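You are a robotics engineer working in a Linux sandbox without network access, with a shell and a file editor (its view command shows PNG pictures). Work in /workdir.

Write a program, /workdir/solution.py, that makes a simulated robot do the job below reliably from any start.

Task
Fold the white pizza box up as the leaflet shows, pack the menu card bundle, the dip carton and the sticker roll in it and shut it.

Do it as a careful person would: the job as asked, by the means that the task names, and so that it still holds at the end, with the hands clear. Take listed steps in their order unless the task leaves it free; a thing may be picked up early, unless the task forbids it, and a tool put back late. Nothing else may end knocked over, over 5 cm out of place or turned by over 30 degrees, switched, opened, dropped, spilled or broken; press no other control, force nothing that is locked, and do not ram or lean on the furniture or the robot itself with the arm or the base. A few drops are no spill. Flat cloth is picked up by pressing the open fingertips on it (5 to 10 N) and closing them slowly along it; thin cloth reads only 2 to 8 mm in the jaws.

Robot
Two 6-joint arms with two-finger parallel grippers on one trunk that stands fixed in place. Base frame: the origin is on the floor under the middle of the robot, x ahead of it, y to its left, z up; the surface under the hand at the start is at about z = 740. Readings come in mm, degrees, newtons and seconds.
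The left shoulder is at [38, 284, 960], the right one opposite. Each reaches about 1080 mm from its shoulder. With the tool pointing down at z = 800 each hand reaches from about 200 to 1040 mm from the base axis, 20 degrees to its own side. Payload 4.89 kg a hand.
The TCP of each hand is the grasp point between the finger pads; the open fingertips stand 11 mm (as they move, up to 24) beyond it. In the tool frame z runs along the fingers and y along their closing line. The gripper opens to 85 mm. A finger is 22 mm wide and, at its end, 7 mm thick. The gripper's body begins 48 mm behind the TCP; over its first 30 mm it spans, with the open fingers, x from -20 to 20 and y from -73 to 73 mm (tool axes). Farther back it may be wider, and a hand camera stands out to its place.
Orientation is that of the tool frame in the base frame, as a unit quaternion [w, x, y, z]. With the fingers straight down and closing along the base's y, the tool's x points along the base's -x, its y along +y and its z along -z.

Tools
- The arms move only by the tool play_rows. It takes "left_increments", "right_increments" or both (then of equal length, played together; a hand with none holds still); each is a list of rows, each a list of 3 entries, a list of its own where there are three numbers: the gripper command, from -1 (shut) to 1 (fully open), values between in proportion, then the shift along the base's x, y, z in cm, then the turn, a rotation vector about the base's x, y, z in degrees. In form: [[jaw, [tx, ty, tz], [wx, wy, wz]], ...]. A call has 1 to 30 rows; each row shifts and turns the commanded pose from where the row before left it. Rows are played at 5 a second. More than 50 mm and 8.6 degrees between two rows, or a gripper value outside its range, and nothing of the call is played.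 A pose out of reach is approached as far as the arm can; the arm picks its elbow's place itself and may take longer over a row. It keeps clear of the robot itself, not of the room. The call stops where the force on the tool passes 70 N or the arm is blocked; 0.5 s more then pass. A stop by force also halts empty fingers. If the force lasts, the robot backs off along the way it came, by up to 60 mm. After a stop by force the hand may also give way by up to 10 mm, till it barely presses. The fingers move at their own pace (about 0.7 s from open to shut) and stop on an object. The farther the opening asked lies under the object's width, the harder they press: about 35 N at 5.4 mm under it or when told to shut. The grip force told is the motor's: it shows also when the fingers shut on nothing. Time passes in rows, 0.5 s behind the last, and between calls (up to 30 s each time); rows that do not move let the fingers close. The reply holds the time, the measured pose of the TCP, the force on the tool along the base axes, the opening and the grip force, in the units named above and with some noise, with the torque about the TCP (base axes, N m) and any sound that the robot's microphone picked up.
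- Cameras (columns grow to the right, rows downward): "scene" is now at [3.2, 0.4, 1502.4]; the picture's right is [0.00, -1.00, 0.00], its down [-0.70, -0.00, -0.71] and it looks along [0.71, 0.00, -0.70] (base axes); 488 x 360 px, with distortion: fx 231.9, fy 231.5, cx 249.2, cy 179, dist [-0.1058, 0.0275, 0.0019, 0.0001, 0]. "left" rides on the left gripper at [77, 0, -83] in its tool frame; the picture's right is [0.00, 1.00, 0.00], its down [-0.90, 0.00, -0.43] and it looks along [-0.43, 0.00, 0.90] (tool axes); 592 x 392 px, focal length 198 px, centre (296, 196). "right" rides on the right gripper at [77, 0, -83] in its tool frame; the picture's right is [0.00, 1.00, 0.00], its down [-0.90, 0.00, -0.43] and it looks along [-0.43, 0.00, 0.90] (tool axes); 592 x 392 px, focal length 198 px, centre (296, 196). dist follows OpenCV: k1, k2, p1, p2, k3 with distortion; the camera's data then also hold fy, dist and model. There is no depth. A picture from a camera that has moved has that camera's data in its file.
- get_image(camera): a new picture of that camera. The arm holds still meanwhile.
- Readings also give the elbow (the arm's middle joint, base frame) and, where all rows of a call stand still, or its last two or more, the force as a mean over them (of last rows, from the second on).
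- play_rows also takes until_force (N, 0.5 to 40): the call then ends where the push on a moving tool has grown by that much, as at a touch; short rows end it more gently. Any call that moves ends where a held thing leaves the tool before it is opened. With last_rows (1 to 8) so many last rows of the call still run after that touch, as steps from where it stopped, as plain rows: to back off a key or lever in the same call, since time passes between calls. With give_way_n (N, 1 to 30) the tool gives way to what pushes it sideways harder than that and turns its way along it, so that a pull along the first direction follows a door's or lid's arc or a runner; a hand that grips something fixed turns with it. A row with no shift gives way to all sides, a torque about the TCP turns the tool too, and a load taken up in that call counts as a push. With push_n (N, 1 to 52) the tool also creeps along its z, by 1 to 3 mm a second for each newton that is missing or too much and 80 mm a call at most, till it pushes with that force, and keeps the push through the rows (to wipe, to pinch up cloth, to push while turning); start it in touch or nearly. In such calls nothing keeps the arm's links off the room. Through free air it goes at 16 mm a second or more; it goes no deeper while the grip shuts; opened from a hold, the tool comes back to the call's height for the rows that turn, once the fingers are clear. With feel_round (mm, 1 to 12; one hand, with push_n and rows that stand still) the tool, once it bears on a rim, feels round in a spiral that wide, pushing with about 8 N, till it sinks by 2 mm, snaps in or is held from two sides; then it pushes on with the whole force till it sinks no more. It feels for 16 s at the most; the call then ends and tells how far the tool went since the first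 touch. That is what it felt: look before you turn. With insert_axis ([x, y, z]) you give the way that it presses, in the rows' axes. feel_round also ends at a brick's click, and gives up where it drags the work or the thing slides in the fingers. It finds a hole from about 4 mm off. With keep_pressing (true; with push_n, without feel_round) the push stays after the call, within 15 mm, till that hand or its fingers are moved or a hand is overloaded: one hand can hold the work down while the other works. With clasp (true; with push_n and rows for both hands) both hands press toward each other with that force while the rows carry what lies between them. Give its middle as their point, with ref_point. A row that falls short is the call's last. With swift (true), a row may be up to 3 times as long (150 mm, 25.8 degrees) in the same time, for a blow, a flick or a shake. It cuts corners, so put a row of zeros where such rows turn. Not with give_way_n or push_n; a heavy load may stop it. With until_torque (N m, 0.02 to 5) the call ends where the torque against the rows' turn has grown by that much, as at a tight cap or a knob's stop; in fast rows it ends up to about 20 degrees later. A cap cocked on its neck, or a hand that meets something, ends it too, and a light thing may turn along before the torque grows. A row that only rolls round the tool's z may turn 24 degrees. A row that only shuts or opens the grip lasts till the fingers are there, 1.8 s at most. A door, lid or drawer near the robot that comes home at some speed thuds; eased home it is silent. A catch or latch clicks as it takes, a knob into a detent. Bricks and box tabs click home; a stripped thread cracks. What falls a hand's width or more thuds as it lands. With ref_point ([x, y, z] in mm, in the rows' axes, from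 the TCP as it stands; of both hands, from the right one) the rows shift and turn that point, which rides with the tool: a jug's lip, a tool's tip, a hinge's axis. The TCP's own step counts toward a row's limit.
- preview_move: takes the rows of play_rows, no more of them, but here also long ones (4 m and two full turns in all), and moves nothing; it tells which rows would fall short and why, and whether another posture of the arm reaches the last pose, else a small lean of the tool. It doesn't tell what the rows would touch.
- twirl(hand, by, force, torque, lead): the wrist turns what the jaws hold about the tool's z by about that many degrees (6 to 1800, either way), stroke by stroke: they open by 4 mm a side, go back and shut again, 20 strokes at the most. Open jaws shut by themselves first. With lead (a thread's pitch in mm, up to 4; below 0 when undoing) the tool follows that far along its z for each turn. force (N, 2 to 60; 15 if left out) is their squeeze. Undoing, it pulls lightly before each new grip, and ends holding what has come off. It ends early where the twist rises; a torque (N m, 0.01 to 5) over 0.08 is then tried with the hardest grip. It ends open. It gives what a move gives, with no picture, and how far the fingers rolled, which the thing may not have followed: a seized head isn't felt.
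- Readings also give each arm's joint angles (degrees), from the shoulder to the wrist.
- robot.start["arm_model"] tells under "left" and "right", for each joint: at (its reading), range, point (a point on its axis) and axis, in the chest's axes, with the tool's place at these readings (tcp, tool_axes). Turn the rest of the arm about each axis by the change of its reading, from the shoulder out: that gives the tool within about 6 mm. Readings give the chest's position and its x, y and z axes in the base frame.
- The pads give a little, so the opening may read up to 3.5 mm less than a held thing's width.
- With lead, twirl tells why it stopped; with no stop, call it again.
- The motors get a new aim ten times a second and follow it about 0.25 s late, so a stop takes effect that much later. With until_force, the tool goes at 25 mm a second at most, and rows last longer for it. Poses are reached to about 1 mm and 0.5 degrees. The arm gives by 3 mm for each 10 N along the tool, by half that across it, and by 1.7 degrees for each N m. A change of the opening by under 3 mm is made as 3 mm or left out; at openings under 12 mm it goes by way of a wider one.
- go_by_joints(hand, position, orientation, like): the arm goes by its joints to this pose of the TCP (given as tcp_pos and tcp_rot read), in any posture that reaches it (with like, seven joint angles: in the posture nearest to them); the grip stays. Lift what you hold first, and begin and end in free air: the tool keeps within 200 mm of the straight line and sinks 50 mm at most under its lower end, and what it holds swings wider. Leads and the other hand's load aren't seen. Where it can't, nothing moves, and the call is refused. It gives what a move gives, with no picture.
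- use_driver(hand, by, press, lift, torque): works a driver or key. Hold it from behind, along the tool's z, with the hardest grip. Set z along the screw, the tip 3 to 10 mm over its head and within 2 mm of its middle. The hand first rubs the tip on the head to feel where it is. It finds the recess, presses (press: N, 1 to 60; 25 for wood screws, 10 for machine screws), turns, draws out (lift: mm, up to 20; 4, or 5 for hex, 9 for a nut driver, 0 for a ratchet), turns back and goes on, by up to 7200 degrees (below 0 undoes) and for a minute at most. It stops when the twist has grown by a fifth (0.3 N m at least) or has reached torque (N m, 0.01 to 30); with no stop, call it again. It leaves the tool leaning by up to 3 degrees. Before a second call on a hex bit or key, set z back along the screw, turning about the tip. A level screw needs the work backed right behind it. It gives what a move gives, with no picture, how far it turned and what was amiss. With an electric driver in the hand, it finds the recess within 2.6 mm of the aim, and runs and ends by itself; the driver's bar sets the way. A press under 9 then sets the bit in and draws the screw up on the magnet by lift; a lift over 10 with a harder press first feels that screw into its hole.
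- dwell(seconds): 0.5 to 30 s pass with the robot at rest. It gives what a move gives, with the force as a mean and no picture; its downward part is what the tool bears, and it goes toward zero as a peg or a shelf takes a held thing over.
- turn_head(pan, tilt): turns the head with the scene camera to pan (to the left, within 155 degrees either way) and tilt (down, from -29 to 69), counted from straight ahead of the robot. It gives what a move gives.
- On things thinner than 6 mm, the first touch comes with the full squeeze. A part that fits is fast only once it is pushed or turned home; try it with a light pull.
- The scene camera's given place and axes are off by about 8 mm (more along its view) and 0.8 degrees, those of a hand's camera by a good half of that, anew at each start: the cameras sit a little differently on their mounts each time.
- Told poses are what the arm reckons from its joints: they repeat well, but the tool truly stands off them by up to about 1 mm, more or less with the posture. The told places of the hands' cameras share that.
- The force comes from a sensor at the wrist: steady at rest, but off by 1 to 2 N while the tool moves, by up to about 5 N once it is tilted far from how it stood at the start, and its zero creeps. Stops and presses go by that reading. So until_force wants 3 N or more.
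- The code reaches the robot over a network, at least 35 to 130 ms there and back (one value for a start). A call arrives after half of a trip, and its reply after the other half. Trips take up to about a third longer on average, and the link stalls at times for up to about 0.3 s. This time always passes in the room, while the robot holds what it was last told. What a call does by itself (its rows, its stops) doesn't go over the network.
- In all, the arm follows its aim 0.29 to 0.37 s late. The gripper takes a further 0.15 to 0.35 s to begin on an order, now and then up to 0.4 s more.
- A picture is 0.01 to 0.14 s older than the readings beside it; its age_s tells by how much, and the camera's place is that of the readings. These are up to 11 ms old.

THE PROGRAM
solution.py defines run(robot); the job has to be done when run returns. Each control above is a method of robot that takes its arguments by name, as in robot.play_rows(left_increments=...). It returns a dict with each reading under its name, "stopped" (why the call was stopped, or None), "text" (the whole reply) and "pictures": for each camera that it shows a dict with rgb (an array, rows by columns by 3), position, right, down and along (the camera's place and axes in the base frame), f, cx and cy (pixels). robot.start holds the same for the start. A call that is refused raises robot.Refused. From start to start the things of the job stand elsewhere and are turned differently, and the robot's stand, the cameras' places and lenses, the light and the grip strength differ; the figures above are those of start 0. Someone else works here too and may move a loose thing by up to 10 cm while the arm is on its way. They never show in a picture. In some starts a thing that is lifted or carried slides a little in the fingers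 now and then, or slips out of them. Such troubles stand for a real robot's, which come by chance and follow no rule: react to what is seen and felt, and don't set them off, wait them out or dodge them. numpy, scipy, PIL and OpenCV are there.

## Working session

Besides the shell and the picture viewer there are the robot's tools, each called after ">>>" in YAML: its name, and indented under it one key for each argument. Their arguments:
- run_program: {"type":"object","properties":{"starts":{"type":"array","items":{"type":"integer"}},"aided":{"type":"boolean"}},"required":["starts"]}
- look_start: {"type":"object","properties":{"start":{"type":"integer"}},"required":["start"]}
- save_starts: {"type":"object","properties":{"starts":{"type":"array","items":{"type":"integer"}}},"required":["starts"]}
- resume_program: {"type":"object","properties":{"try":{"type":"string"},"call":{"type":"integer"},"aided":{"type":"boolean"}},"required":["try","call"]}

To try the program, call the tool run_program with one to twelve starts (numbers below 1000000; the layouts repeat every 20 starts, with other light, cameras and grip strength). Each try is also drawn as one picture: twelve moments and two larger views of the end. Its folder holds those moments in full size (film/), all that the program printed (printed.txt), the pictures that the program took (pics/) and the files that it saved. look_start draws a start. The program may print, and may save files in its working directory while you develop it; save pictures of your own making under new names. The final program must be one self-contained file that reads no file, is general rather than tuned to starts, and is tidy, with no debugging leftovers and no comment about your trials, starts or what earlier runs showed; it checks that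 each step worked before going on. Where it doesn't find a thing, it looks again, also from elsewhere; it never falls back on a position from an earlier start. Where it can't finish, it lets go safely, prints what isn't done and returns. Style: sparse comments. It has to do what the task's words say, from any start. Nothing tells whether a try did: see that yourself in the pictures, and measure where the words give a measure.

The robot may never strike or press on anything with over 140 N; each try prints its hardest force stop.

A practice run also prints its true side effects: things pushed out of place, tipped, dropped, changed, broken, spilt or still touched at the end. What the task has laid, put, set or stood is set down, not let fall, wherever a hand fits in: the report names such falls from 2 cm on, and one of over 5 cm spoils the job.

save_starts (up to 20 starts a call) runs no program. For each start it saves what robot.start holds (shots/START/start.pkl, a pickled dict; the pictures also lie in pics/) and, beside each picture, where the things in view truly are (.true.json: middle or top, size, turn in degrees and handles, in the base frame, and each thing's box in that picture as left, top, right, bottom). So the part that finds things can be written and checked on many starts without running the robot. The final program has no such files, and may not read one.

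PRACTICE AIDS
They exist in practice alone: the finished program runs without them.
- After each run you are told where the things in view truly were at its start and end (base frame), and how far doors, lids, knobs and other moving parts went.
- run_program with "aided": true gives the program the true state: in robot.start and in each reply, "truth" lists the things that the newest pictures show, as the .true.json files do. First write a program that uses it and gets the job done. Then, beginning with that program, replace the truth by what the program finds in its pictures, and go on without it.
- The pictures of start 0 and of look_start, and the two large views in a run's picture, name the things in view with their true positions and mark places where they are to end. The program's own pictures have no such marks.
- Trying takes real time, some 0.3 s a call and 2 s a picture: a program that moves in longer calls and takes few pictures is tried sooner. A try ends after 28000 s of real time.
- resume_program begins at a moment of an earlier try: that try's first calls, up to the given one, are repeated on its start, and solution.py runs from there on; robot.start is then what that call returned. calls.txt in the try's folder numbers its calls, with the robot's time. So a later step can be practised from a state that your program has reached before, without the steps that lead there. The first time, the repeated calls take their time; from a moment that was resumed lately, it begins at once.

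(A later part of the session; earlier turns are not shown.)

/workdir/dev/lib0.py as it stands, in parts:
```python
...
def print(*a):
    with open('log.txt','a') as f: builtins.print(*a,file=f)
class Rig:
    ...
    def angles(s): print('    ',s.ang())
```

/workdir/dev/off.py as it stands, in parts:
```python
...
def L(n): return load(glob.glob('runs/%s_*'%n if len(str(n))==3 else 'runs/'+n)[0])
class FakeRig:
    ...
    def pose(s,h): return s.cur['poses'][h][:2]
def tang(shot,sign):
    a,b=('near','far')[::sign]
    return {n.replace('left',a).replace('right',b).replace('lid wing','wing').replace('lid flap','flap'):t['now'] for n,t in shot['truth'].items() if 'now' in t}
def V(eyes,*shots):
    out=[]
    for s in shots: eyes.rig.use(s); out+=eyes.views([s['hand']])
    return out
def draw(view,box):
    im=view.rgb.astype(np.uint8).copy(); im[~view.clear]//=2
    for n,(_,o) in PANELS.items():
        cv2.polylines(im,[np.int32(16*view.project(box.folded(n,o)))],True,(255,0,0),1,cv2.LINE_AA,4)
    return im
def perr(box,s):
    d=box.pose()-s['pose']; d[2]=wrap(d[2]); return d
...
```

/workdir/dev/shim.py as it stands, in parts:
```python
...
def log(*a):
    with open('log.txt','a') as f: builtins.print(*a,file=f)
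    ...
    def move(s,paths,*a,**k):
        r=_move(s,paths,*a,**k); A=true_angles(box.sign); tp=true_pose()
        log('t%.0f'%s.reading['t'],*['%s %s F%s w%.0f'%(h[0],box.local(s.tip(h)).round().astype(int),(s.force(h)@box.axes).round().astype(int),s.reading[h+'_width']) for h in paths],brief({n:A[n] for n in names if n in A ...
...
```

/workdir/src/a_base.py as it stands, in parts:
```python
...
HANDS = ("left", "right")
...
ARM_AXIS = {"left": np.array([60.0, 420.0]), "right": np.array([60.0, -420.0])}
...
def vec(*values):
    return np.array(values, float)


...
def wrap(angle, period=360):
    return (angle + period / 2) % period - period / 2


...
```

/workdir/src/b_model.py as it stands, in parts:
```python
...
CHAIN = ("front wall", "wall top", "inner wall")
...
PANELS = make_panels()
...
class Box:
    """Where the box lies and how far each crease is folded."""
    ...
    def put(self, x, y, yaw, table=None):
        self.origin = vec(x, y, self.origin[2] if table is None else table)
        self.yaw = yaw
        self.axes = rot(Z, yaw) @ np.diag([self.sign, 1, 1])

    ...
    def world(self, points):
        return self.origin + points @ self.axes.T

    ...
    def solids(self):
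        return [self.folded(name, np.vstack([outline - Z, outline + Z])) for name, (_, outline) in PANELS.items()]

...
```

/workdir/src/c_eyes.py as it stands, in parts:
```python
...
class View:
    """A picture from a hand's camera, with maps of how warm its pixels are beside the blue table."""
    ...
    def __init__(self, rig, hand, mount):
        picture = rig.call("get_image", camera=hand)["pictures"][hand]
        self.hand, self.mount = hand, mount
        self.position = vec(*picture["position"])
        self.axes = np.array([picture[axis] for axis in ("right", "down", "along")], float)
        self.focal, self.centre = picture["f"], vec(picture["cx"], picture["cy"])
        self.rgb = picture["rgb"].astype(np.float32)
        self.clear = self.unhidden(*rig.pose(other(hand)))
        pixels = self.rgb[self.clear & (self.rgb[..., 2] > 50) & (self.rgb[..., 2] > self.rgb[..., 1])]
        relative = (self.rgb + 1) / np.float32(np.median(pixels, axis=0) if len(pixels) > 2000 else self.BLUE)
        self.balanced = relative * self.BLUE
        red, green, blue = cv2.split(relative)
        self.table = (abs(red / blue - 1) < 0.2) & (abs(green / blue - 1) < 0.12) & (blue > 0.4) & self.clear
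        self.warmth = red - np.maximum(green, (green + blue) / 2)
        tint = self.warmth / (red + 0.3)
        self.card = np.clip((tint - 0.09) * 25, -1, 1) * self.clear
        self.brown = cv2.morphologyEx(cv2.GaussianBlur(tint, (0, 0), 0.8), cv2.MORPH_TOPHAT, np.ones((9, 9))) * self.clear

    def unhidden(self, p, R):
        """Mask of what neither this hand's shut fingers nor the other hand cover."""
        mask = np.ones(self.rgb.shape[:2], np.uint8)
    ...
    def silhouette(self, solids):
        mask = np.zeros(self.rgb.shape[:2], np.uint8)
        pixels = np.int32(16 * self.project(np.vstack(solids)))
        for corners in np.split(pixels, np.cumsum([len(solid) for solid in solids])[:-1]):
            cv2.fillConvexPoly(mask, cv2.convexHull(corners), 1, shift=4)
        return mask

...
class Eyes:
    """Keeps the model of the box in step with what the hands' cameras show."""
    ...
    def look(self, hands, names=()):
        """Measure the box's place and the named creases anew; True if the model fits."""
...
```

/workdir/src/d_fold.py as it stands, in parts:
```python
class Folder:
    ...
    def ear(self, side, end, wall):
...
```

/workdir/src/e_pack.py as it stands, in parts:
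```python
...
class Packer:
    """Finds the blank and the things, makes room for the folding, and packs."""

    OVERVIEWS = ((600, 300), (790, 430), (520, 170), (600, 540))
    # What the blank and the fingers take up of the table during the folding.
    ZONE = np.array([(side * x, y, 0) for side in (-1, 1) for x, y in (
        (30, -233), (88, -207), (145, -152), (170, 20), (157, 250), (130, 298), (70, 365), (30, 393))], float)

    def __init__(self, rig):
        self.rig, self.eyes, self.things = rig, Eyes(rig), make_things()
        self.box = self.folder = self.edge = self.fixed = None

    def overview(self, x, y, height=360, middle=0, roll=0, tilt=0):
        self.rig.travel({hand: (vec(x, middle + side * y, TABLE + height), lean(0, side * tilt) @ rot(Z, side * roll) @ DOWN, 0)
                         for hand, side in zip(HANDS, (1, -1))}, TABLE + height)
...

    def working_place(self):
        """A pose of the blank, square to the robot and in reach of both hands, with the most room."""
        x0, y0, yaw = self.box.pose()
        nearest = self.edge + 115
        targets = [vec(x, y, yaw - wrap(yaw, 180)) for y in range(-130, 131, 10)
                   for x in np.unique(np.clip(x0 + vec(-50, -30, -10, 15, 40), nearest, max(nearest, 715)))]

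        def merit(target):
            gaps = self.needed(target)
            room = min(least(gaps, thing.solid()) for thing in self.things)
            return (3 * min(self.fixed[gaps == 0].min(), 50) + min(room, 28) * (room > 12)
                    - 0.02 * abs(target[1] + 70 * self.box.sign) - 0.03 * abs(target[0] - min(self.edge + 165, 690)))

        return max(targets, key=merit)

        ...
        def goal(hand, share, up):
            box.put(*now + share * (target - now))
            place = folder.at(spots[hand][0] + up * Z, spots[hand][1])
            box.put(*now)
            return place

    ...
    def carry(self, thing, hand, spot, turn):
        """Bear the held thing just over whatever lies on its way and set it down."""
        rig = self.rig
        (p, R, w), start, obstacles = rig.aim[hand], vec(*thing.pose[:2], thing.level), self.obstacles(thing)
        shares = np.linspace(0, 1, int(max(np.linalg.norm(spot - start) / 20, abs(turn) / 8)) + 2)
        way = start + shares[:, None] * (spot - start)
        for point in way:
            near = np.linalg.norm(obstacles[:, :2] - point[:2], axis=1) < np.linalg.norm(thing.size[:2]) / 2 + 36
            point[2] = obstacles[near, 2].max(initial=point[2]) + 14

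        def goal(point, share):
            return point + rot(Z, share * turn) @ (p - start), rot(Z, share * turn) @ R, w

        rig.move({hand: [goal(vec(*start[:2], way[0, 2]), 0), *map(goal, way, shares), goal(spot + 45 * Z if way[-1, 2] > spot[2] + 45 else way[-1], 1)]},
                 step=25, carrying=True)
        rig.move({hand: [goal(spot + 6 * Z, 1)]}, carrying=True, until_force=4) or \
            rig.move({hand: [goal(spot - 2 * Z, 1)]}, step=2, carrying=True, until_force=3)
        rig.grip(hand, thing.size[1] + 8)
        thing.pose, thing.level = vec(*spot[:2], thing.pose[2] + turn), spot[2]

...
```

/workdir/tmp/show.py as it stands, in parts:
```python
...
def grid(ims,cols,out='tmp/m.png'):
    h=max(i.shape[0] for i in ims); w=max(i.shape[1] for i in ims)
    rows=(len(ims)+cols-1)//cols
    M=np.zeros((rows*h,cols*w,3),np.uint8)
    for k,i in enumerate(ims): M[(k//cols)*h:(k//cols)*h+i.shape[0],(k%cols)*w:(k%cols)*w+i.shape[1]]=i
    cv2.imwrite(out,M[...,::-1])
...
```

```bash
cd /workdir && dev/last | tail -48
```

```text
t211 l [ 34 -90 191] F[1 1 0] w0 fw=0 wt=1 iw=0 box [ 0 -1] 0
t213 r [ 0 50 68] F[-1 1 1] w0 fw=0 wt=1 iw=0 box [ 0 -1] 0
t215 r [ 0 50 23] F[-1 1 1] w0 fw=0 wt=1 iw=0 box [ 0 -1] 0
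t217 r [ 0 50 4] F[-1 1 3] w0 fw=0 wt=1 iw=0 box [ 1 -1] -0
t219 r [ 1 50 2] F[-5 -2 46] w0 fw=0 wt=1 iw=0 box [ 1 -1] -0
t221 l [ 34 -91 190] F[0 1 0] w0 fw=0 wt=1 iw=0 box [ 1 -1] -0
t225 l [ 0 -220 67] F[0 0 0] w0 fw=0 wt=1 iw=0 box [1 0] -0
t228 l [ 0 -220 10] F[0 0 0] w0 fw=0 wt=1 iw=0 box [1 0] -0
t229 l [ -1 -220 0] F[-1 0 2] w0 fw=0 wt=1 iw=0 box [1 0] 0
t231 l [ 1 -210 0] F[ 0 -24 4] w0 fw=-0 wt=0 iw=0 box [1 3] 0
t232 l [ 1 -209 0] F[ -1 -26 4] w0 fw=-0 wt=0 iw=0 box [1 3] 0
t234 l [ 2 -187 43] F[ -1 -12 12] w0 fw=-0 wt=10 iw=47 box [1 4] 0
t236 l [ 1 -210 32] F[0 1 0] w0 fw=0 wt=-0 iw=19 box [2 4] -0
t239 l [ 0 -71 74] F[ 0 -1 3] w0 fw=79 wt=12 iw=71 box [2 4] -0
t245 l [ 0 -161 100] F[0 0 0] w0 fw=43 wt=1 iw=39 box [2 4] -0
t249 l [ 35 -85 190] F[ 0 0 -1] w0 fw=43 wt=1 iw=39 box [2 3] -0
t251 l [ 46 -193 74] F[1 1 0] w50 fw=43 wt=1 iw=39 box [ 0 -1] -0
t253 l [ 46 -192 44] F[1 2 0] w50 fw=43 wt=1 iw=39 box [ 0 -1] -0
t255 l [ 45 -146 55] F[2 0 0] w50 fw=56 wt=2 iw=41 box [ 1 -1] -0
t256 l [ 45 -116 59] F[ 1 -1 0] w50 fw=76 wt=4 iw=48 box [ 1 -1] -0
t257 l [ 45 -96 61] F[2 0 0] w50 fw=88 wt=4 iw=48 box [ 1 -1] -0
t258 l [ 46 -77 62] F[ 2 -1 1] w51 fw=90 wt=7 iw=56 box [ 1 -1] 0
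t260 l [ 46 -75 57] F[0 1 2] w47 fw=90 wt=9 iw=69 box [ 1 -1] 0
t262 l [ 45 -76 50] F[2 1 3] w40 fw=89 wt=11 iw=89 box [ 1 -1] 0
t263 l [ 46 -78 43] F[-1 0 4] w33 fw=89 wt=11 iw=108 box [ 1 -1] 0
t264 l [ 46 -79 36] F[1 2 6] w30 fw=90 wt=14 iw=119 box [ 1 -1] 0
t267 l [ 46 -85 31] F[0 7 7] w20 fw=90 wt=31 iw=124 box [ 0 -2] 0
t269 l [ 46 -89 25] F[-3 -5 14] w11 fw=90 wt=52 iw=123 box [ 0 -2] 0
t271 l [ 45 -87 19] F[1 2 2] w17 fw=90 wt=48 iw=120 box [ 0 -2] 0
t272 l [ 45 -87 13] F[0 2 2] w17 fw=90 wt=48 iw=122 box [ 0 -2] 0
t274 l [ 45 -89 12] F[-1 -1 1] w13 fw=90 wt=54 iw=121 box [ 0 -2] 0
t275 r [-4 48 18] F[0 1 1] w0 fw=90 wt=55 iw=121 box [ 1 -1] 0
t278 r [-61 11 92] F[0 1 0] w0 fw=90 wt=56 iw=120 box [ 1 -1] -0
t279 r [-52 -86 84] F[-1 1 0] w0 fw=90 wt=56 iw=120 box [ 1 -1] 0
t281 r [-51 -86 65] F[-1 1 1] w0 fw=90 wt=56 iw=120 box [ 1 -1] 0
t283 r [-52 -86 64] F[-1 3 34] w0 fw=90 wt=70 iw=109 box [ 1 -1] -0
t285 l [ 46 -89 12] F[ 2 -1 0] w9 fw=90 wt=76 iw=105 box [ 0 -1] -0
 >> 287.5 ['heard: click, click']
t288 l [ 46 -88 13] F[0 0 0] w30 fw=90 wt=92 iw=88 box [ 0 -1] -0
t289 l [ 45 -88 69] F[0 1 0] w30 fw=90 wt=93 iw=87 box [ 0 -1] -0
t290 r [-53 -84 76] F[-1 1 0] w0 fw=90 wt=92 iw=87 box [ 0 -3] -1
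t291 r [-61 11 91] F[-1 1 0] w0 fw=90 wt=92 iw=87 box [ 0 -3] -1
t292 r [-61 11 131] F[-1 1 -1] w0 fw=90 wt=92 iw=87 box [ 0 -3] -1
t294 r [ 35 241 191] F[0 0 0] w0 fw=90 wt=92 iw=87 box [ 0 -3] -1
t296 l [ 45 -88 108] F[ 0 0 -1] w30 fw=90 wt=92 iw=87 box [ 0 -3] -1
t298 l [ 35 -30 190] F[1 0 0] w0 fw=90 wt=92 iw=87 box [ 0 -3] -1
t299 l [ 35 -30 190] F[ 1 0 -1] w0 r [ 35 240 191] F[-1 0 0] w0 fw=90 wt=92 iw=87 box [ 0 -3] -1
look#4 t298 q0.98 [ 664. 102. -180.] [ 0.2 -0.7 0. ] fw89(90) wt60(92) iw16(87) ns89(90) fs89(90)
```

```bash
cd /workdir && python - <<'E'
s=open('src/e_pack.py').read()
s=s.replace('''        nearest = self.edge + 115
        targets = [vec(x, y, yaw - wrap(yaw, 180)) for y in range(-130, 131, 10)
''','''        nearest, sign = self.edge + 110, self.box.sign
        targets = [vec(x, y, yaw - wrap(yaw, 180)) for y in range(-170, 171, 10)
''')
s=s.replace('''            return (3 * min(self.fixed[gaps == 0].min(), 50) + min(room, 28) * (room > 12)
                    - 0.02 * abs(target[1] + 70 * self.box.sign) - 0.03 * abs(target[0] - min(self.edge + 165, 690)))
''','''            return (3 * min(self.fixed[gaps == 0].min(), 50) + min(room, 28) * (room > 12)
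                    - 4 * max(0, self.stretch(target) - 912) - 0.02 * abs(target[1] + 70 * sign)
                    - 0.03 * abs(target[0] - min(self.edge + 165, 690)))
''')
s=s.replace('''    def working_place(self):''','''    def stretch(self, pose):
        """How far the front hand has to reach for the far back ear."""
        return np.linalg.norm(Box(*pose).world(vec(132, 131, 0))[:2] - ARM_AXIS[self.folder.front_hand])

    def working_place(self):''')
s=s.replace('''(30, -233), (88, -207)''','''(60, -233), (88, -207)''')
s=s.replace('''        rig.move({hand: [goal(vec(*start[:2], way[0, 2]), 0), *map(goal, way, shares), goal(spot + 45 * Z if way[-1, 2] > spot[2] + 45 else way[-1], 1)]},
                 step=25, carrying=True)
        rig.move({hand: [goal(spot + 6 * Z, 1)]}, carrying=True, until_force=4) or \\
            rig.move({hand: [goal(spot - 2 * Z, 1)]}, step=2, carrying=True, until_force=3)
''','''        rig.move({hand: list(map(goal, way, shares))}, step=25, carrying=True)
        if not rig.move({hand: [goal(spot + 6 * Z, 1)]}, carrying=True, until_force=4):
            rig.move({hand: [goal(spot - 2 * Z, 1)]}, step=2, carrying=True, until_force=3)
''')
open('src/e_pack.py','w').write(s)
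E
dev/build -
```

```text
1207 solution.py
```

>>> run_program:
  starts: [6,1,4]
  aided: true

```text
start 6: the program crashed; ended at 611 s after 334 calls; force stops 0; side effects: pizza lid is still touched; picture: runs/051_start6/film.png
truly, at the start (base frame, mm): white pizza box middle [673.0, -14.0, 741.0], turned -161.0 degrees; menu card bundle middle [745.0, 375.0, 749.0], turned 165.0 degrees; white pizza box inside top [673.0, -16.0, 743.0], turned -161.0 degrees; dip carton middle [649.0, -398.0, 752.0], turned 41.0 degrees; sticker roll middle [528.0, -243.0, 751.0], turned 63.0 degrees; white pizza box inner wall middle [616.0, 154.0, 741.0], turned to -0.0 degrees (shut 90.0, open 0.0); white pizza box wall top middle [625.0, 126.0, 741.0], turned to -0.0 degrees (shut 90.0, open 0.0); white pizza box right front ear middle [528.0, 61.0, 741.0], turned to -0.0 degrees (shut 90.0, open 0.0); white pizza box front wall middle [635.0, 98.0, 741.0], turned to -0.0 degrees (shut 90.0, open 0.0); white pizza box right lid wing middle [650.0, -270.0, 741.0], turned to 0.0 degrees (shut 90.0, open 0.0); white pizza box right back ear middle [603.0, -162.0, 741.0], turned to 0.0 degrees (shut 90.0, open 0.0); white pizza box left front ear middle [742.0, 133.0, 741.0], turned to -0.0 degrees (shut 90.0, open 0.0); white pizza box right side middle [565.0, -50.0, 741.0], turned to 0.0 degrees (shut 90.0, open 0.0); white pizza box lid middle [747.0, -234.0, 741.0], turned to 0.0 degrees (shut 90.0, open 0.0); white pizza box lid flap middle [781.0, -336.0, 741.0], turned to 0.0 degrees (shut 90.0, open 0.0); white pizza box back wall middle [710.0, -126.0, 741.0], turned to -0.0 degrees (shut 90.0, open 0.0)
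truly, at the end (base frame, mm): white pizza box middle [664.0, 115.0, 741.0], turned 180.0 degrees; menu card bundle middle [664.0, 63.0, 752.0], turned 180.0 degrees; white pizza box inside top [664.0, 113.0, 743.0], turned 180.0 degrees; dip carton middle [624.0, 140.0, 755.0], turned 0.0 degrees; sticker roll middle [703.0, 138.0, 754.0], turned 48.0 degrees; white pizza box back wall middle [664.0, 23.0, 768.0], turned to 90.5 degrees (shut 90.0, open 0.0); white pizza box lid middle [664.0, 102.0, 832.0], turned to 64.1 degrees (shut 90.0, open 0.0); white pizza box left back ear middle [722.0, 27.0, 768.0], turned to 90.0 degrees (shut 90.0, open 0.0); white pizza box right back ear middle [607.0, 27.0, 768.0], turned to 90.0 degrees (shut 90.0, open 0.0); white pizza box lid flap middle [665.0, 199.0, 858.0], turned to 55.1 degrees (shut 90.0, open 0.0); white pizza box wall top middle [665.0, 203.0, 794.0], turned to 91.4 degrees (shut 90.0, open 0.0); white pizza box left lid wing middle [742.0, 114.0, 815.0], turned to 101.6 degrees (shut 90.0, open 0.0); white pizza box right lid wing middle [586.0, 114.0, 815.0], turned to 100.0 degrees (shut 90.0, open 0.0); white pizza box front wall middle [665.0, 207.0, 768.0], turned to 89.5 degrees (shut 90.0, open 0.0); white pizza box inner wall middle [665.0, 200.0, 768.0], turned to 87.8 degrees (shut 90.0, open 0.0); white pizza box left side middle [751.0, 115.0, 768.0], turned to 89.5 degrees (shut 90.0, open 0.0)
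truly, parts that move: white pizza box inner wall turns from 90 (shut) to 0 (open) degrees: -0 at the start, -0 to 124 on the way, 87.8 at the end; white pizza box wall top turns from 90 (shut) to 0 (open) degrees: -0 at the start, -0.3 to 92.6 on the way, 91.4 at the end; white pizza box right front ear turns from 90 (shut) to 0 (open) degrees: -0 at the start, -43.9 to 157.3 on the way, 89.6 at the end; white pizza box front wall turns from 90 (shut) to 0 (open) degrees: -0 at the start, -0.6 to 90.5 on the way, 89.5 at the end; white pizza box right lid wing turns from 90 (shut) to 0 (open) degrees: 0 at the start, 0 to 169.5 on the way, 100 at the end; white pizza box right back ear turns from 90 (shut) to 0 (open) degrees: 0 at the start, -43.9 to 155.4 on the way, 90 at the end; white pizza box left front ear turns from 90 (shut) to 0 (open) degrees: -0 at the start, -34.7 to 149.1 on the way, 89.6 at the end; white pizza box right side turns from 90 (shut) to 0 (open) degrees: 0 at the start, 0 to 150.7 on the way, 89.5 at the end
Traceback (most recent call last):
  File "solution.py", line 1111, in run
    step()
    ~~~~^^
  File "solution.py", line 853, in shut
    self.step("the lid is not shut", action, LID,
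    ~~~~~~~~~^^^^^^^^^^^^^^^^^^^^^^^^^^^^^^^^^^^^
  File "solution.py", line 583, in step
    action()
    ~~~~~~^^
  File "solution.py", line 844, in action
    rig.move({tucker: [tuck(65, flap, 58, 20)] * (flap < 40) + [tuck(65, flap, 26, 22), tuck(65, flap, 24, 6)]})
                      ~~~~~~~~~~~~~~~~~~~~~~~~~^~~~~~~~~~~~~
TypeError: can't multiply sequence by non-int of type 'numpy.bool'

start 1: the program ran to its end; ended at 174 s after 100 calls; force stops 0; side effects: none; picture: runs/051_start1/film.png
truly, at the start (base frame, mm): white pizza box middle [662.0, -16.0, 741.0], turned -21.0 degrees; menu card bundle middle [778.0, 455.0, 749.0], turned 146.0 degrees; white pizza box inside top [663.0, -14.0, 743.0], turned -21.0 degrees; dip carton middle [669.0, -277.0, 752.0], turned 20.0 degrees; sticker roll middle [807.0, -380.0, 751.0], turned 124.0 degrees; white pizza box inner wall middle [600.0, -182.0, 741.0], turned to -0.0 degrees (shut 90.0, open 0.0); white pizza box left lid wing middle [648.0, 240.0, 741.0], turned to 0.0 degrees (shut 90.0, open 0.0); white pizza box wall top middle [610.0, -155.0, 741.0], turned to -0.0 degrees (shut 90.0, open 0.0); white pizza box left back ear middle [598.0, 134.0, 741.0], turned to 0.0 degrees (shut 90.0, open 0.0); white pizza box lid middle [743.0, 201.0, 741.0], turned to 0.0 degrees (shut 90.0, open 0.0); white pizza box left front ear middle [515.0, -86.0, 741.0], turned to -0.0 degrees (shut 90.0, open 0.0); white pizza box front wall middle [620.0, -127.0, 741.0], turned to -0.0 degrees (shut 90.0, open 0.0); white pizza box back wall middle [704.0, 95.0, 741.0], turned to -0.0 degrees (shut 90.0, open 0.0); white pizza box lid flap middle [782.0, 302.0, 741.0], turned to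 0.0 degrees (shut 90.0, open 0.0); white pizza box left side middle [556.0, 24.0, 741.0], turned to -0.0 degrees (shut 90.0, open 0.0); white pizza box right lid wing middle [841.0, 168.0, 741.0], turned to 0.0 degrees (shut 90.0, open 0.0)
truly, at the end (base frame, mm): white pizza box middle [619.0, 16.0, 742.0], turned -2.0 degrees; menu card bundle middle [778.0, 455.0, 749.0], turned 146.0 degrees; white pizza box inside top [619.0, 17.0, 743.0], turned -2.0 degrees; dip carton middle [669.0, -277.0, 752.0], turned 20.0 degrees; sticker roll middle [807.0, -380.0, 751.0], turned 124.0 degrees; white pizza box lid middle [626.0, 247.0, 741.0], turned to -0.0 degrees (shut 90.0, open 0.0); white pizza box right lid wing middle [729.0, 247.0, 742.0], turned to 0.0 degrees (shut 90.0, open 0.0); white pizza box left side middle [534.0, 18.0, 768.0], turned to 93.2 degrees (shut 90.0, open 0.0); white pizza box right side middle [732.0, 12.0, 742.0], turned to 0.0 degrees (shut 90.0, open 0.0); white pizza box front wall middle [615.0, -103.0, 742.0], turned to 0.0 degrees (shut 90.0, open 0.0); white pizza box lid flap middle [629.0, 355.0, 742.0], turned to 0.0 degrees (shut 90.0, open 0.0); white pizza box right front ear middle [728.0, -105.0, 742.0], turned to 0.0 degrees (shut 90.0, open 0.0); white pizza box wall top middle [614.0, -132.0, 742.0], turned to -0.0 degrees (shut 90.0, open 0.0); white pizza box left front ear middle [513.0, -93.0, 769.0], turned to -34.6 degrees (shut 90.0, open 0.0); white pizza box back wall middle [622.0, 134.0, 741.0], turned to -0.0 degrees (shut 90.0, open 0.0); white pizza box left lid wing middle [523.0, 254.0, 742.0], turned to 0.0 degrees (shut 90.0, open 0.0)
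truly, parts that move: white pizza box inner wall turns from 90 (shut) to 0 (open) degrees: -0 at the start, -0 to -0 on the way, -0 at the end; white pizza box left lid wing turns from 90 (shut) to 0 (open) degrees: 0 at the start, 0 to 0 on the way, 0 at the end; white pizza box wall top turns from 90 (shut) to 0 (open) degrees: -0 at the start, -0 to -0 on the way, -0 at the end; white pizza box left back ear turns from 90 (shut) to 0 (open) degrees: 0 at the start, -62.4 to 0 on the way, -34.5 at the end; white pizza box lid turns from 90 (shut) to 0 (open) degrees: 0 at the start, 0 to 0 on the way, -0 at the end; white pizza box left front ear turns from 90 (shut) to 0 (open) degrees: -0 at the start, -62.5 to -0 on the way, -34.6 at the end; white pizza box front wall turns from 90 (shut) to 0 (open) degrees: -0 at the start, -0 to 0.1 on the way, 0 at the end; white pizza box back wall turns from 90 (shut) to 0 (open) degrees: -0 at the start, -0 to -0 on the way, -0 at the end
Not done: the near side is not folded.

start 4: the program crashed; ended at 654 s after 358 calls; force stops 0; side effects: pizza lid is still touched; picture: runs/051_start4/film.png
truly, at the start (base frame, mm): white pizza box middle [727.0, 13.0, 741.0], turned 12.0 degrees; menu card bundle middle [746.0, 489.0, 749.0], turned 18.0 degrees; white pizza box inside top [726.0, 15.0, 743.0], turned 12.0 degrees; dip carton middle [809.0, -241.0, 752.0], turned -173.0 degrees; sticker roll middle [1022.0, -136.0, 751.0], turned -53.0 degrees; white pizza box left lid wing middle [578.0, 222.0, 741.0], turned to 0.0 degrees (shut 90.0, open 0.0); white pizza box lid middle [680.0, 239.0, 741.0], turned to -0.0 degrees (shut 90.0, open 0.0); white pizza box left back ear middle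 [592.0, 105.0, 741.0], turned to 0.0 degrees (shut 90.0, open 0.0); white pizza box lid flap middle [658.0, 346.0, 741.0], turned to 0.0 degrees (shut 90.0, open 0.0); white pizza box back wall middle [703.0, 129.0, 741.0], turned to -0.0 degrees (shut 90.0, open 0.0); white pizza box right lid wing middle [780.0, 264.0, 741.0], turned to 0.0 degrees (shut 90.0, open 0.0); white pizza box right back ear middle [813.0, 151.0, 741.0], turned to 0.0 degrees (shut 90.0, open 0.0); white pizza box inner wall middle [763.0, -161.0, 741.0], turned to -0.0 degrees (shut 90.0, open 0.0); white pizza box left front ear middle [640.0, -125.0, 741.0], turned to -0.0 degrees (shut 90.0, open 0.0); white pizza box left side middle [616.0, -10.0, 741.0], turned to -0.0 degrees (shut 90.0, open 0.0); white pizza box wall top middle [757.0, -132.0, 741.0], turned to -0.0 degrees (shut 90.0, open 0.0)
truly, at the end (base frame, mm): white pizza box middle [733.0, -107.0, 741.0], turned 2.0 degrees; menu card bundle middle [731.0, -53.0, 752.0], turned 2.0 degrees; white pizza box inside top [733.0, -105.0, 743.0], turned 2.0 degrees; dip carton middle [695.0, -132.0, 755.0], turned -178.0 degrees; sticker roll middle [772.0, -129.0, 754.0], turned -66.0 degrees; white pizza box back wall middle [730.0, -16.0, 768.0], turned to 90.5 degrees (shut 90.0, open 0.0); white pizza box lid middle [733.0, -95.0, 830.0], turned to 65.1 degrees (shut 90.0, open 0.0); white pizza box left back ear middle [672.0, -21.0, 768.0], turned to 90.2 degrees (shut 90.0, open 0.0); white pizza box right back ear middle [787.0, -16.0, 768.0], turned to 90.0 degrees (shut 90.0, open 0.0); white pizza box lid flap middle [737.0, -192.0, 855.0], turned to 55.6 degrees (shut 90.0, open 0.0); white pizza box wall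 top middle [737.0, -195.0, 794.0], turned to 91.0 degrees (shut 90.0, open 0.0); white pizza box left lid wing middle [655.0, -109.0, 813.0], turned to 100.3 degrees (shut 90.0, open 0.0); white pizza box right lid wing middle [811.0, -103.0, 813.0], turned to 101.6 degrees (shut 90.0, open 0.0); white pizza box front wall middle [737.0, -199.0, 768.0], turned to 89.5 degrees (shut 90.0, open 0.0); white pizza box inner wall middle [737.0, -191.0, 768.0], turned to 88.3 degrees (shut 90.0, open 0.0); white pizza box left side middle [647.0, -110.0, 768.0], turned to 89.4 degrees (shut 90.0, open 0.0)
truly, parts that move: white pizza box left lid wing turns from 90 (shut) to 0 (open) degrees: 0 at the start, 0 to 169.9 on the way, 100.3 at the end; white pizza box lid turns from 90 (shut) to 0 (open) degrees: -0 at the start, -3.1 to 65.1 on the way, 65.1 at the end; white pizza box left back ear turns from 90 (shut) to 0 (open) degrees: 0 at the start, -63.3 to 161.2 on the way, 90.2 at the end; white pizza box lid flap turns from 90 (shut) to 0 (open) degrees: 0 at the start, 0 to 97 on the way, 55.6 at the end; white pizza box back wall turns from 90 (shut) to 0 (open) degrees: -0 at the start, -2 to 90.5 on the way, 90.5 at the end; white pizza box right lid wing turns from 90 (shut) to 0 (open) degrees: 0 at the start, 0 to 172 on the way, 101.6 at the end; white pizza box right back ear turns from 90 (shut) to 0 (open) degrees: 0 at the start, -38.8 to 147.7 on the way, 90 at the end; white pizza box inner wall turns from 90 (shut) to 0 (open) degrees: -0 at the start, -0 to 123.4 on the way, 88.3 at the end
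Traceback (most recent call last):
  File "solution.py", line 1111, in run
    step()
    ~~~~^^
  File "solution.py", line 853, in shut
    self.step("the lid is not shut", action, LID,
    ~~~~~~~~~^^^^^^^^^^^^^^^^^^^^^^^^^^^^^^^^^^^^
  File "solution.py", line 583, in step
    action()
    ~~~~~~^^
  File "solution.py", line 844, in action
    rig.move({tucker: [tuck(65, flap, 58, 20)] * (flap < 40) + [tuck(65, flap, 26, 22), tuck(65, flap, 24, 6)]})
                      ~~~~~~~~~~~~~~~~~~~~~~~~~^~~~~~~~~~~~~
TypeError: can't multiply sequence by non-int of type 'numpy.bool'
```

```bash
cd /workdir && dev/last 3 | cut -c1-200
```

```text
== /workdir/runs/051_start1
 find#9 menu 10 1.75 [777. 454. -35.] [-1. -1. -1.]
 find#9 dip 10 1.88 [ 670. -276. 20.] [ 1. 0.5 -0.5]
 find#9 sticker 10 1.66 [ 808. -380. 0.] [ 1. -0.5 -0. ]
blank [662.6 -16.3 339.5] edge 504.0 target [614. 10. 360.] room [78, 28, 180] 92 [-7.1 -1. 2.8 0.6 0.1 0.5] [ 5. -1.9 0.7 0.2 -0.2 -0.3]
look#10 t22 q0.98 [663. -16. 339.] [ 0.8 -0.4 -0. ]
look#12 t35 q0.89 [618. 10. 358.] [ 0.6 -0.2 0.1]
look#15 t80 q0.72 [619. 12. 358.] [ 0.4 -0.3 0.1] ns53(88) nfe0(-22) nbe-22(-22)
look#17 t94 q0.64 [619. 12. 358.] [ 0.1 -0.4 0.1]
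look#18 t119 q0.73 [620. 13. 358.] [ 0.7 -0.2 0.1] ns58(93) nfe-1(-33) nbe-21(-33)
look#20 t132 q0.54 [615. 12. 360.] [-3.9 -1.1 1.7]
TROUBLE the box has moved
look#21 t136 q0.80 [618. 15. 358.] [ 0.6 -0.2 0.1] ns54(92) nfe2(-33) nbe-20(-33)
look#23 t149 q0.66 [618. 14. 358.] [-0.1 -0.7 0.1]
look#24 t173 q0.74 [619. 15. 358.] [ 0.4 -0.1 -0.1] ns55(93) nfe1(-35) nbe-21(-34)
UNFINISHED the near side is not folded
== /workdir/runs/051_start4
 find#9 menu 10 1.73 [746. 488. 18.] [-0.5 -0.5 0. ]
 find#9 dip 10 1.87 [ 808. -241. 8.] [-1. 0. 0.5]
 find#9 sticker 10 1.22 [1021. -136. 0.] [-1. 0. -0.]
blank [726.4 13.1 11.7] edge 608.0 target [ 718. -100. -0.] room [105, 0, 111] 110 [ 0.2 -0.9 -1.7 -0.1 0.1 0. ] [-3.3 -2.6 0.4 0.3 0.4 -0.2]
 find#10 dip 1 1.79 [ 808. -242. 4.] [-1. -0.5 -3.5]
 grip right 47.0 50.6 15.7 z9.1 [-0.6 0.5 1.5]
 grip right 58.0 58.2 0.1 z11.3 [-0.8 -0.2 0.9]
look#11 t41 q0.95 [727. 13. 12.] [0.2 0.3 0. ]
 find#14 dip 2 1.95 [ 856. -348. 8.] [-1. 0.5 1.5]
look#15 t43 q0.94 [727. 13. 12.] [0.2 0.3 0. ]
look#17 t57 q0.85 [724. -97. 1.] [-0.4 0.2 -0. ]
look#20 t104 q0.80 [724. -95. 1.] [-0.5 0.3 -0.1] ns51(86) nfe-15(-14) nbe1(-14)
look#22 t117 q0.67 [725. -95. 1.] [ 0.2 0. -0.2]
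look#23 t142 q0.88 [724. -93. 1.] [-0.6 0.7 0. ] ns93(93) nfe-34(-34) nbe-33(-34)
look#26 t189 q0.87 [722. -92. 0.] [-0.6 0.2 0. ] fs86(87) ffe-17(-17) fbe-17(-17)
look#28 t202 q0.75 [722. -92. 0.] [-0.4 0.2 0.1]
look#29 t270 q0.86 [730. -91. 2.] [-0.4 0.4 -0. ] nfe95(94) nbe91(90) ffe83(79) fbe80(84) ns85(85) fs84(85)
STOP 325.0 stopped in row 2 (right hand): the held thing left the tool; the commanded pose is now the measured one
 >> 344.8 ['heard: click, click']
STOP 344.8 stopped in row 5 (right hand): the held thing left the tool; the commanded pose is now the measured one
look#33 t362 q0.94 [732. -93. 3.] [-0.4 0.2 0. ] fw90(90) wt76(91) iw-8(88) ns89(89) fs89(89)
look#36 t410 q0.99 [731. -95. 3.] [-0.4 -0.1 0.1] nw100(100)
look#39 t457 q0.99 [731. -96. 3.] [-0.4 -0.3 -0.1] fw102(102)
look#42 t506 q0.99 [ 733. -100. 3.] [-0.4 -0.2 -0.2] flap54(56)
look#45 t548 q0.98 [ 733. -100. 2.] [-0.4 -0.2 -0.1] bw20(18) lid-4(-3) flap54(55)
 find#47 menu 1 1.65 [745. 490. 20.] [-1. 1. 1.5]
 grip left 51.0 54.1 16.9 z2.7 [-0.2 -0.7 1.5]
 grip left 62.0 62.4 0.0 z8.1 [ 0.1 -0.3 0.2]
look#48 t578 q0.98 [ 733. -100. 2.] [-0.5 -0.1 -0.1]
 find#51 menu 2 1.69 [ 0. 54.] [-0.5 1. -0.5]
 find#52 dip 1 1.83 [ 858. -347. 7.] [0.5 1. 1. ]
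 grip right 47.0 49.3 10.4 z9.1 [-1.2 0.3 0.8]
 grip right 58.0 58.9 0.0 z14.3 [-0.7 0.1 0.1]
look#53 t603 q0.98 [ 733. -100. 2.] [-0.4 -0.2 -0.1]
 find#56 dip 2 1.84 [-40. -25.] [-1. 0. 0.]
 find#57 sticker 1 0.88 [1022. -134. 0.] [-0.5 2. -0. ]
 grip right 49.0 51.8 17.3 z10.8 [-0.8 -0.7 -0.7]
 grip right 60.0 60.5 0.0 z16.0 [-0.5 -0.2 -0.6]
look#58 t628 q0.97 [ 733. -101. 2.] [-0.5 -0.3 0. ]
 find#61 sticker 2 1.80 [ 40. -25.] [1.5 0. 0. ]
 find#63 menu 2 1.70 [ 1. 55.] [0. 1.5 0. ]
 find#63 dip 2 1.86 [-40. -24.] [-1. 0. 0.5]
 find#63 sticker 2 1.80 [ 40. -24.] [1.5 1. 0. ]
    ~~~~^^
  File "solution.py", line 853, in shut
    self.step("the lid is not shut", action, LID,
    ~~~~~~~~~^^^^^^^^^^^^^^^^^^^^^^^^^^^^^^^^^^^^
              lambda: angles["back wall"] >= 80 and angles["back wall"] + angles["lid"] >= 173, height=250)
              ^^^^^^^^^^^^^^^^^^^^^^^^^^^^^^^^^^^^^^^^^^^^^^^^^^^^^^^^^^^^^^^^^^^^^^^^^^^^^^^^^^^^^^^^^^^^^
== /workdir/runs/051_start6
 find#9 menu 10 1.71 [744. 376. 165.] [-0.5 0.5 0. ]
 find#9 dip 10 1.84 [ 648. -398. 42.] [-1. 0. 0.5]
 find#9 sticker 10 1.75 [ 527. -243. 0.] [-1. 0. -0.]
blank [672.5 -14.8 198.5] edge 456.0 target [662.5 110. 180. ] room [24, 43, 17] 63 [-0. 0.9 5.8 0.2 0.6 0.4] [-2.5 2.4 4.3 -0. 0.2 -0. ]
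look#10 t23 q0.97 [673. -15. 199.] [-0.5 -0.4 0. ]
look#12 t36 q0.97 [663. 105. 181.] [ 0.4 -0.3 -0.1]
look#15 t83 q0.94 [662. 104. 181.] [-0.5 -0.5 0. ] ns88(88) nfe-19(-20) nbe-20(-20)
look#18 t131 q0.93 [661. 103. 181.] [-0.6 -0.4 0.1] fs86(86) ffe-15(-15) fbe-15(-15)
look#21 t211 q0.94 [663. 102. 181.] [-0.3 -0.5 -0. ] nfe91(88) nbe87(87) ffe82(83) fbe84(85) ns82(83) fs83(84)
 >> 290.1 ['heard: click, click']
look#25 t301 q0.98 [664. 103. 180.] [ 0.1 -0.8 -0. ] fw89(90) wt58(92) iw15(88) ns89(90) fs89(90)
look#28 t349 q0.97 [664. 107. 180.] [-0.3 0.5 -0.1] nw101(100)
look#31 t397 q0.95 [664. 107. 180.] [-0.6 0.3 -0.1] fw100(102)
look#34 t447 q0.98 [664. 109. 180.] [-0. 0.4 0.1] flap53(55)
look#37 t488 q0.94 [664. 110. 180.] [-0.4 0.4 -0.1] bw19(18) lid-3(-3) flap51(54)
 find#39 menu 1 1.69 [746. 376. 166.] [0.5 0.5 0.5]
TROUBLE a finger has come down on something
look#40 t500 q0.96 [664. 110. 180.] [-0.4 0.3 -0. ]
 find#43 menu 2 1.71 [707. 339. 164.] [0. 0. 0.]
 find#44 dip 1 1.78 [ 650. -397. 41.] [0.5 1. 0. ]
 grip right 47.0 49.6 4.7 z8.4 [0.1 0.2 0.7]
 grip right 58.0 58.1 0.1 z13.8 [ 0. -0.5 0.2]
look#45 t531 q0.93 [664. 110. 180.] [-0.4 0.4 -0. ]
 find#48 dip 2 1.85 [-40. -26.] [0. 0.5 0. ]
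 find#49 sticker 1 1.72 [ 528. -243. 0.] [ 0. 0. -0.]
 grip right 49.0 52.2 18.4 z6.4 [-0.3 -0.1 0.6]
 grip right 60.0 59.9 0.1 z11.9 [0. 0. 0.5]
look#50 t559 q0.95 [664. 110. 180.] [-0.5 0.4 -0. ]
 find#53 sticker 2 1.81 [ 40. -23.] [ 1.5 -0.5 -0. ]
 find#55 menu 2 1.72 [707. 339. 164.] [0. 0. 0.]
 find#55 dip 2 1.85 [-41. -25.] [-0.5 0. 0. ]
 find#55 sticker 2 1.81 [ 40. -23.] [ 1.5 -0.5 -0. ]
 find#56 menu 1 1.70 [707. 338. -15.] [ 0. -0.5 1. ]
 grip left 51.0 54.0 17.6 z2.8 [-0.1 -0.4 0.4]
 grip left 62.0 62.5 0.1 z8.0 [ 0.3 -0.2 0.4]
look#57 t585 q0.95 [664. 110. 180.] [-0.5 0.4 -0.1]
 find#60 menu 2 1.72 [-0. 51.] [ 0. 0.5 -0.5]
 find#62 menu 2 1.72 [-0. 52.] [0. 0. 0.]
 find#62 dip 2 1.85 [-41. -25.] [-0.5 0. 0.5]
 find#62 sticker 2 1.79 [ 41. -23.] [ 2. -0.5 -0. ]
    ~~~~^^
  File "solution.py", line 853, in shut
    self.step("the lid is not shut", action, LID,
    ~~~~~~~~~^^^^^^^^^^^^^^^^^^^^^^^^^^^^^^^^^^^^
              lambda: angles["back wall"] >= 80 and angles["back wall"] + angles["lid"] >= 173, height=250)
              ^^^^^^^^^^^^^^^^^^^^^^^^^^^^^^^^^^^^^^^^^^^^^^^^^^^^^^^^^^^^^^^^^^^^^^^^^^^^^^^^^^^^^^^^^^^^^
```

```bash
cd /workdir && sed -i 's/\[tuck(65, flap, 58, 20)\] \* (flap < 40)/[tuck(65, flap, 58, 20)] * int(flap < 40)/' src/d_fold.py && cat dev/off.py tmp/show.py dev/load.py
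```

```text
import sys,time,glob; sys.path[:0]=['dev','tmp']
from load import load
from show import grid
for f in ('a_base','b_model','c_eyes'): exec(open(f'src/{f}.py').read())
np.set_printoptions(precision=1,suppress=True,linewidth=200)
def L(n): return load(glob.glob('runs/%s_*'%n if len(str(n))==3 else 'runs/'+n)[0])
class FakeRig:
    def use(s,*shots): s.shots={x['hand']:x for x in shots}; s.cur=shots[0]
    def call(s,c,camera): s.cur=s.shots[camera]; return {'pictures':{camera:s.cur['pic']}}
    def pose(s,h): return s.cur['poses'][h][:2]
def tang(shot,sign):
    a,b=('near','far')[::sign]
    return {n.replace('left',a).replace('right',b).replace('lid wing','wing').replace('lid flap','flap'):t['now'] for n,t in shot['truth'].items() if 'now' in t}
def V(eyes,*shots):
    out=[]
    for s in shots: eyes.rig.use(s); out+=eyes.views([s['hand']])
    return out
def draw(view,box):
    im=view.rgb.astype(np.uint8).copy(); im[~view.clear]//=2
    for n,(_,o) in PANELS.items():
        cv2.polylines(im,[np.int32(16*view.project(box.folded(n,o)))],True,(255,0,0),1,cv2.LINE_AA,4)
    return im
def perr(box,s):
    d=box.pose()-s['pose']; d[2]=wrap(d[2]); return d
def calibrated(S,idx=range(2,8),verbose=True):
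    eyes=Eyes(FakeRig()); t=time.time()
    vs=V(eyes,S[0],S[1]); ok=eyes.find_blank(vs)
    if verbose: print('found',ok,perr(eyes.box,S[0]),time.time()-t)
    vs+=V(eyes,*[S[i] for i in idx])
    q=eyes.polish(vs,reaches=(14,10,6,3,3),calibrate=True)
    if verbose: print('calib %.2f'%q,perr(eyes.box,S[0]),*eyes.mounts.values(),time.time()-t)
    return eyes,vs
import sys; sys.path.insert(0,'dev')
from load import load
import numpy as np, cv2
def grid(ims,cols,out='tmp/m.png'):
    h=max(i.shape[0] for i in ims); w=max(i.shape[1] for i in ims)
    rows=(len(ims)+cols-1)//cols
    M=np.zeros((rows*h,cols*w,3),np.uint8)
    for k,i in enumerate(ims): M[(k//cols)*h:(k//cols)*h+i.shape[0],(k%cols)*w:(k%cols)*w+i.shape[1]]=i
    cv2.imwrite(out,M[...,::-1])
if __name__=='__main__':
    ims=[]
    for a in sys.argv[2:]:
        d,ii=a.split(':'); import glob; S=load(glob.glob('runs/%s_*'%d)[0])
        for i in ii.split(','): ims.append(S[int(i)]['pic']['rgb'])
    grid(ims,int(sys.argv[1]))
import pickle,cv2,numpy as np
def load(d):
    S=[]
    with open(d+'/shots.pkl','rb') as f:
        try:
            while 1: S.append(pickle.load(f))
        except EOFError: pass
    for s in S: s['pic']['rgb']=cv2.imdecode(s['pic']['png'],1)
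    return S
```

```bash
cd /workdir && cat >> dev/off.py <<'E'
def setup(S,i,n=1):
    """eyes with true box at shot i, and the views i..i+n-1"""
    eyes=Eyes(FakeRig())
    for s in S[:i+n]: eyes.mounts[s['hand']][:]=s['mount']
    s=S[i+n-1]; eyes.box=Box(*s['pose']); eyes.box.angles.update(tang(s,eyes.box.sign))
    return eyes,V(eyes,*S[i:i+n])
E
cat > tmp/a.py <<'E'
exec(open('dev/off.py').read())
S=L('051_start1'); eyes,vs=setup(S,15,2)
ims=[]
for v in vs: ims+= [draw(v,eyes.box), np.uint8(np.dstack([127+127*v.card]*3))]
grid(ims,2)
E
python tmp/a.py
```

```text
(no output)
```

View /workdir/tmp/m.png

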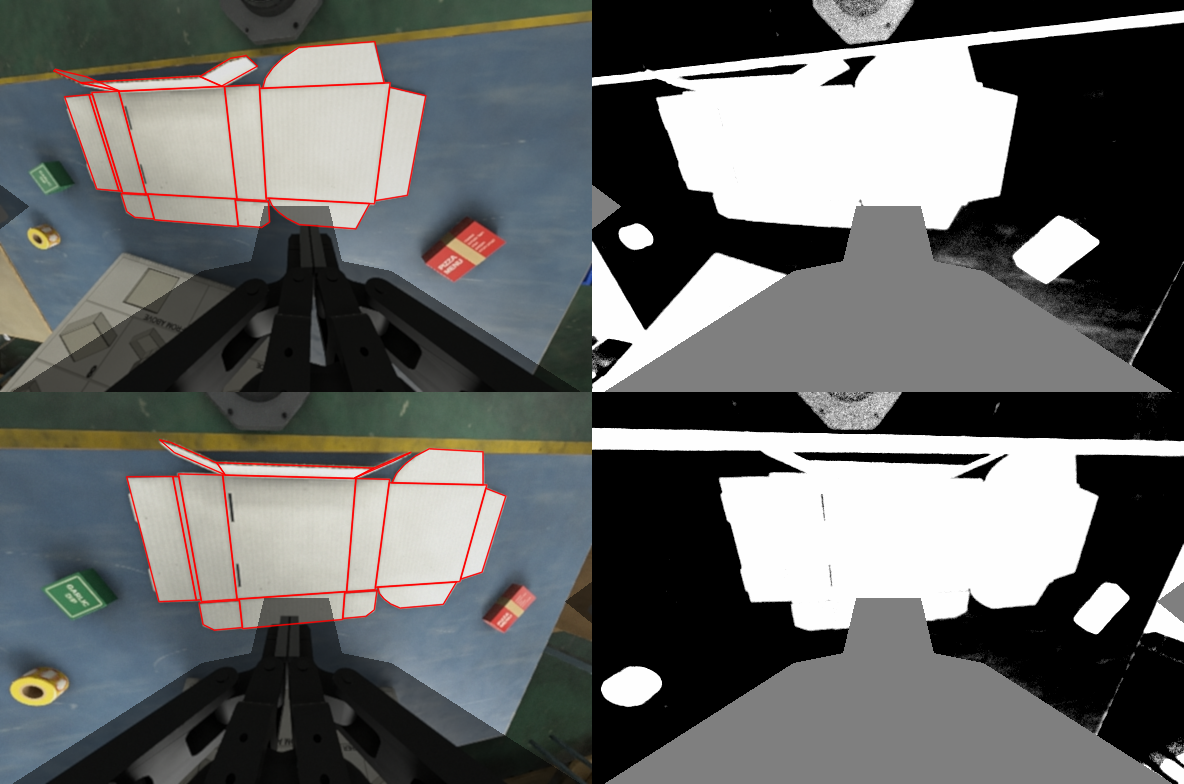

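```bash
cd /workdir && cat > tmp/a.py <<'E'
exec(open('dev/off.py').read())
for run in ('051_start1','051_start4','051_start6','048_start1','048_start4'):
    S=L(run); I=[];O=[]
    for i in range(10,min(len(S),46)):
        eyes,(v,)=setup(S,i)
        m=v.silhouette(eyes.box.solids()); rel=v.balanced/View.BLUE
        I.append(rel[(cv2.erode(m,np.ones((7,7)))>0)&v.clear][::7])
        near=(cv2.dilate(m,np.ones((61,61)))>0)&(cv2.dilate(m,np.ones((9,9)))==0)&v.clear&(v.card>0)
        O.append(rel[near])
    I=np.vstack(I);O=np.vstack(O); np.set_printoptions(precision=2)
    q=[0.1,1,5,50,95,99,99.9]
    print(run,'in red',np.percentile(I[:,0],q),'r/b',np.percentile(I[:,0]/I[:,2],q))
    print('   out',len(O),'red',np.percentile(O[:,0],q),'r/b',np.percentile(O[:,0]/O[:,2],q))
E
python tmp/a.py
```

```text
051_start1 in red [0.85 1.46 1.78 2.23 2.5  2.57 2.62] r/b [1.35 1.37 1.39 1.44 1.48 1.49 1.6 ]
   out 73809 red [0.37 0.58 0.68 1.23 1.84 1.98 2.24] r/b [1.23 1.33 1.36 3.1  4.53 4.89 5.13]
051_start4 in red [0.65 0.93 1.38 2.29 2.6  2.66 2.7 ] r/b [1.24 1.29 1.35 1.42 1.5  1.56 1.85]
   out 87337 red [0.41 0.59 0.71 1.22 1.67 1.93 2.26] r/b [1.19 1.3  1.45 3.27 4.66 5.01 5.46]
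051_start6 in red [0.33 0.86 1.25 2.18 2.47 2.58 2.69] r/b [1.32 1.37 1.38 1.42 1.47 1.51 1.75]
   out 34051 red [0.34 0.65 0.74 1.57 2.64 2.88 2.94] r/b [1.16 1.21 1.35 2.33 5.5  6.44 8.61]
048_start1 in red [0.69 0.97 1.39 2.36 2.92 3.03 3.06] r/b [1.36 1.38 1.4  1.46 1.53 1.58 1.81]
   out 53049 red [0.44 0.58 0.71 1.79 2.87 3.01 3.17] r/b [1.17 1.22 1.32 2.35 4.37 4.88 6.42]
048_start4 in red [0.78 1.57 1.8  2.29 2.49 2.55 2.6 ] r/b [1.25 1.28 1.34 1.42 1.47 1.5  1.57]
   out 81035 red [0.51 0.58 0.73 1.22 1.76 2.3  2.54] r/b [1.19 1.31 1.63 3.45 4.69 5.08 5.52]
```

```bash
cd /workdir && python - <<'E'
s=open('src/c_eyes.py').read()
s=s.replace('''        self.warmth = red - np.maximum(green, (green + blue) / 2)
        tint = self.warmth / (red + 0.3)
        self.card = np.clip((tint - 0.09) * 25, -1, 1) * self.clear
''','''        warmth = red - np.maximum(green, (green + blue) / 2)
        tint = warmth / (red + 0.3)
        vivid = cv2.morphologyEx(np.uint8(red > 1.9 * blue), cv2.MORPH_OPEN, np.ones((4, 4)))
        foreign = (cv2.dilate(vivid, np.ones((3, 3))) > 0) | (red < 0.8)
        self.warmth = warmth * (1 - vivid)
        self.card = np.where(foreign, -1, np.clip((tint - 0.09) * 25, -1, 1)) * self.clear
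''')
open('src/c_eyes.py','w').write(s)
E
cat > dev/reg.py <<'E'
"""replays the logged two-hand looks of aided runs; prints the poor ones"""
exec(open('dev/off.py').read())
from multiprocessing import Pool
cv2.setNumThreads(1)
def short(n): return ''.join(w[0] for w in n.split()) if ' ' in n else n
def one(run):
    S=L(run); out=[]; Q=[]
    for line in open(f'runs/{run}/log.txt'):
        m=re.match(r'look#(\d+) t\d+ q([\d.]+).*\](.*)',line)
        if not m: continue
        i=int(m.group(1)); n=2 if i+1<len(S) and S[i+1]['hand']!=S[i]['hand'] and abs(S[i+1]['t']-S[i]['t'])<1 else 1
        keys=re.findall(r'([a-z]+)-?\d',m.group(3)); names=[]
        for k in keys:
            c=[p for p in PANELS if short(p)==k]
            names.append(c[-1] if k=='fw' and (keys==['fw'] or 'front wall' in names) else c[0])
        eyes,vs=setup(S,i,n); box=eyes.box; T=dict(box.angles)
        box.put(*box.pose()+(3,-4,1)); box.angles.update(dict.fromkeys(names,0)); eyes.views=lambda h:vs
        eyes.look(HANDS,names); e=perr(box,S[i]); Q.append(eyes.quality)
        bad=[f'{short(k)}{box.angles[k]:.0f}({T[k]:.0f})' for k in names if abs(box.angles[k]-T[k])>6 and k not in CHAIN[1:]]
        if bad or abs(e).max()>1.8 or eyes.quality<0.8: out.append(f'  #{i} n{n} q{eyes.quality:.2f} {e} '+' '.join(bad))
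    return '\n'.join([f'{run} {len(Q)} looks, mean q {np.mean(Q):.2f}']+out)
if __name__=='__main__':
    with Pool(6) as p: print('\n'.join(p.map(one,sys.argv[1:])))
E
nproc; time python dev/reg.py 051_start1 051_start4 051_start6 048_start1 048_start4 048_start6
```

```text
2
051_start1 9 looks, mean q 0.91
051_start4 17 looks, mean q 0.96
  #29 n2 q0.95 [-0.   0.4 -0.1] nfe104(94) nbe80(90)
051_start6 14 looks, mean q 0.95
048_start1 14 looks, mean q 0.96
  #21 n2 q0.95 [ 0.4 -0.4 -0. ] nfe99(90) nbe80(87)
  #38 n2 q0.95 [ 0.4 -0.3  0.1] flap23(16)
048_start4 9 looks, mean q 0.92
048_start6 8 looks, mean q 0.64
  #21 n2 q0.95 [-0.5 -0.8 -0.1] nfe78(88)
  #24 n2 q0.13 [-9.9 28.3  0.6] fw88(51) ns24(88) fs13(86)
  #26 n2 q0.15 [-61.3  45.9   1.3] fw89(48) ns15(88) fs3(84)
  #28 n2 q0.13 [-39.5  28.9   2.6] fw74(48) bw39(-2) lid-12(-1) flap109(0) ns4(88) nfe39(87) nbe52(85) nw24(0) fs3(84) ffe50(82) fbe9(84) fw12(0)
real	0m29.118s
user	0m45.563s
sys	0m1.039s
```

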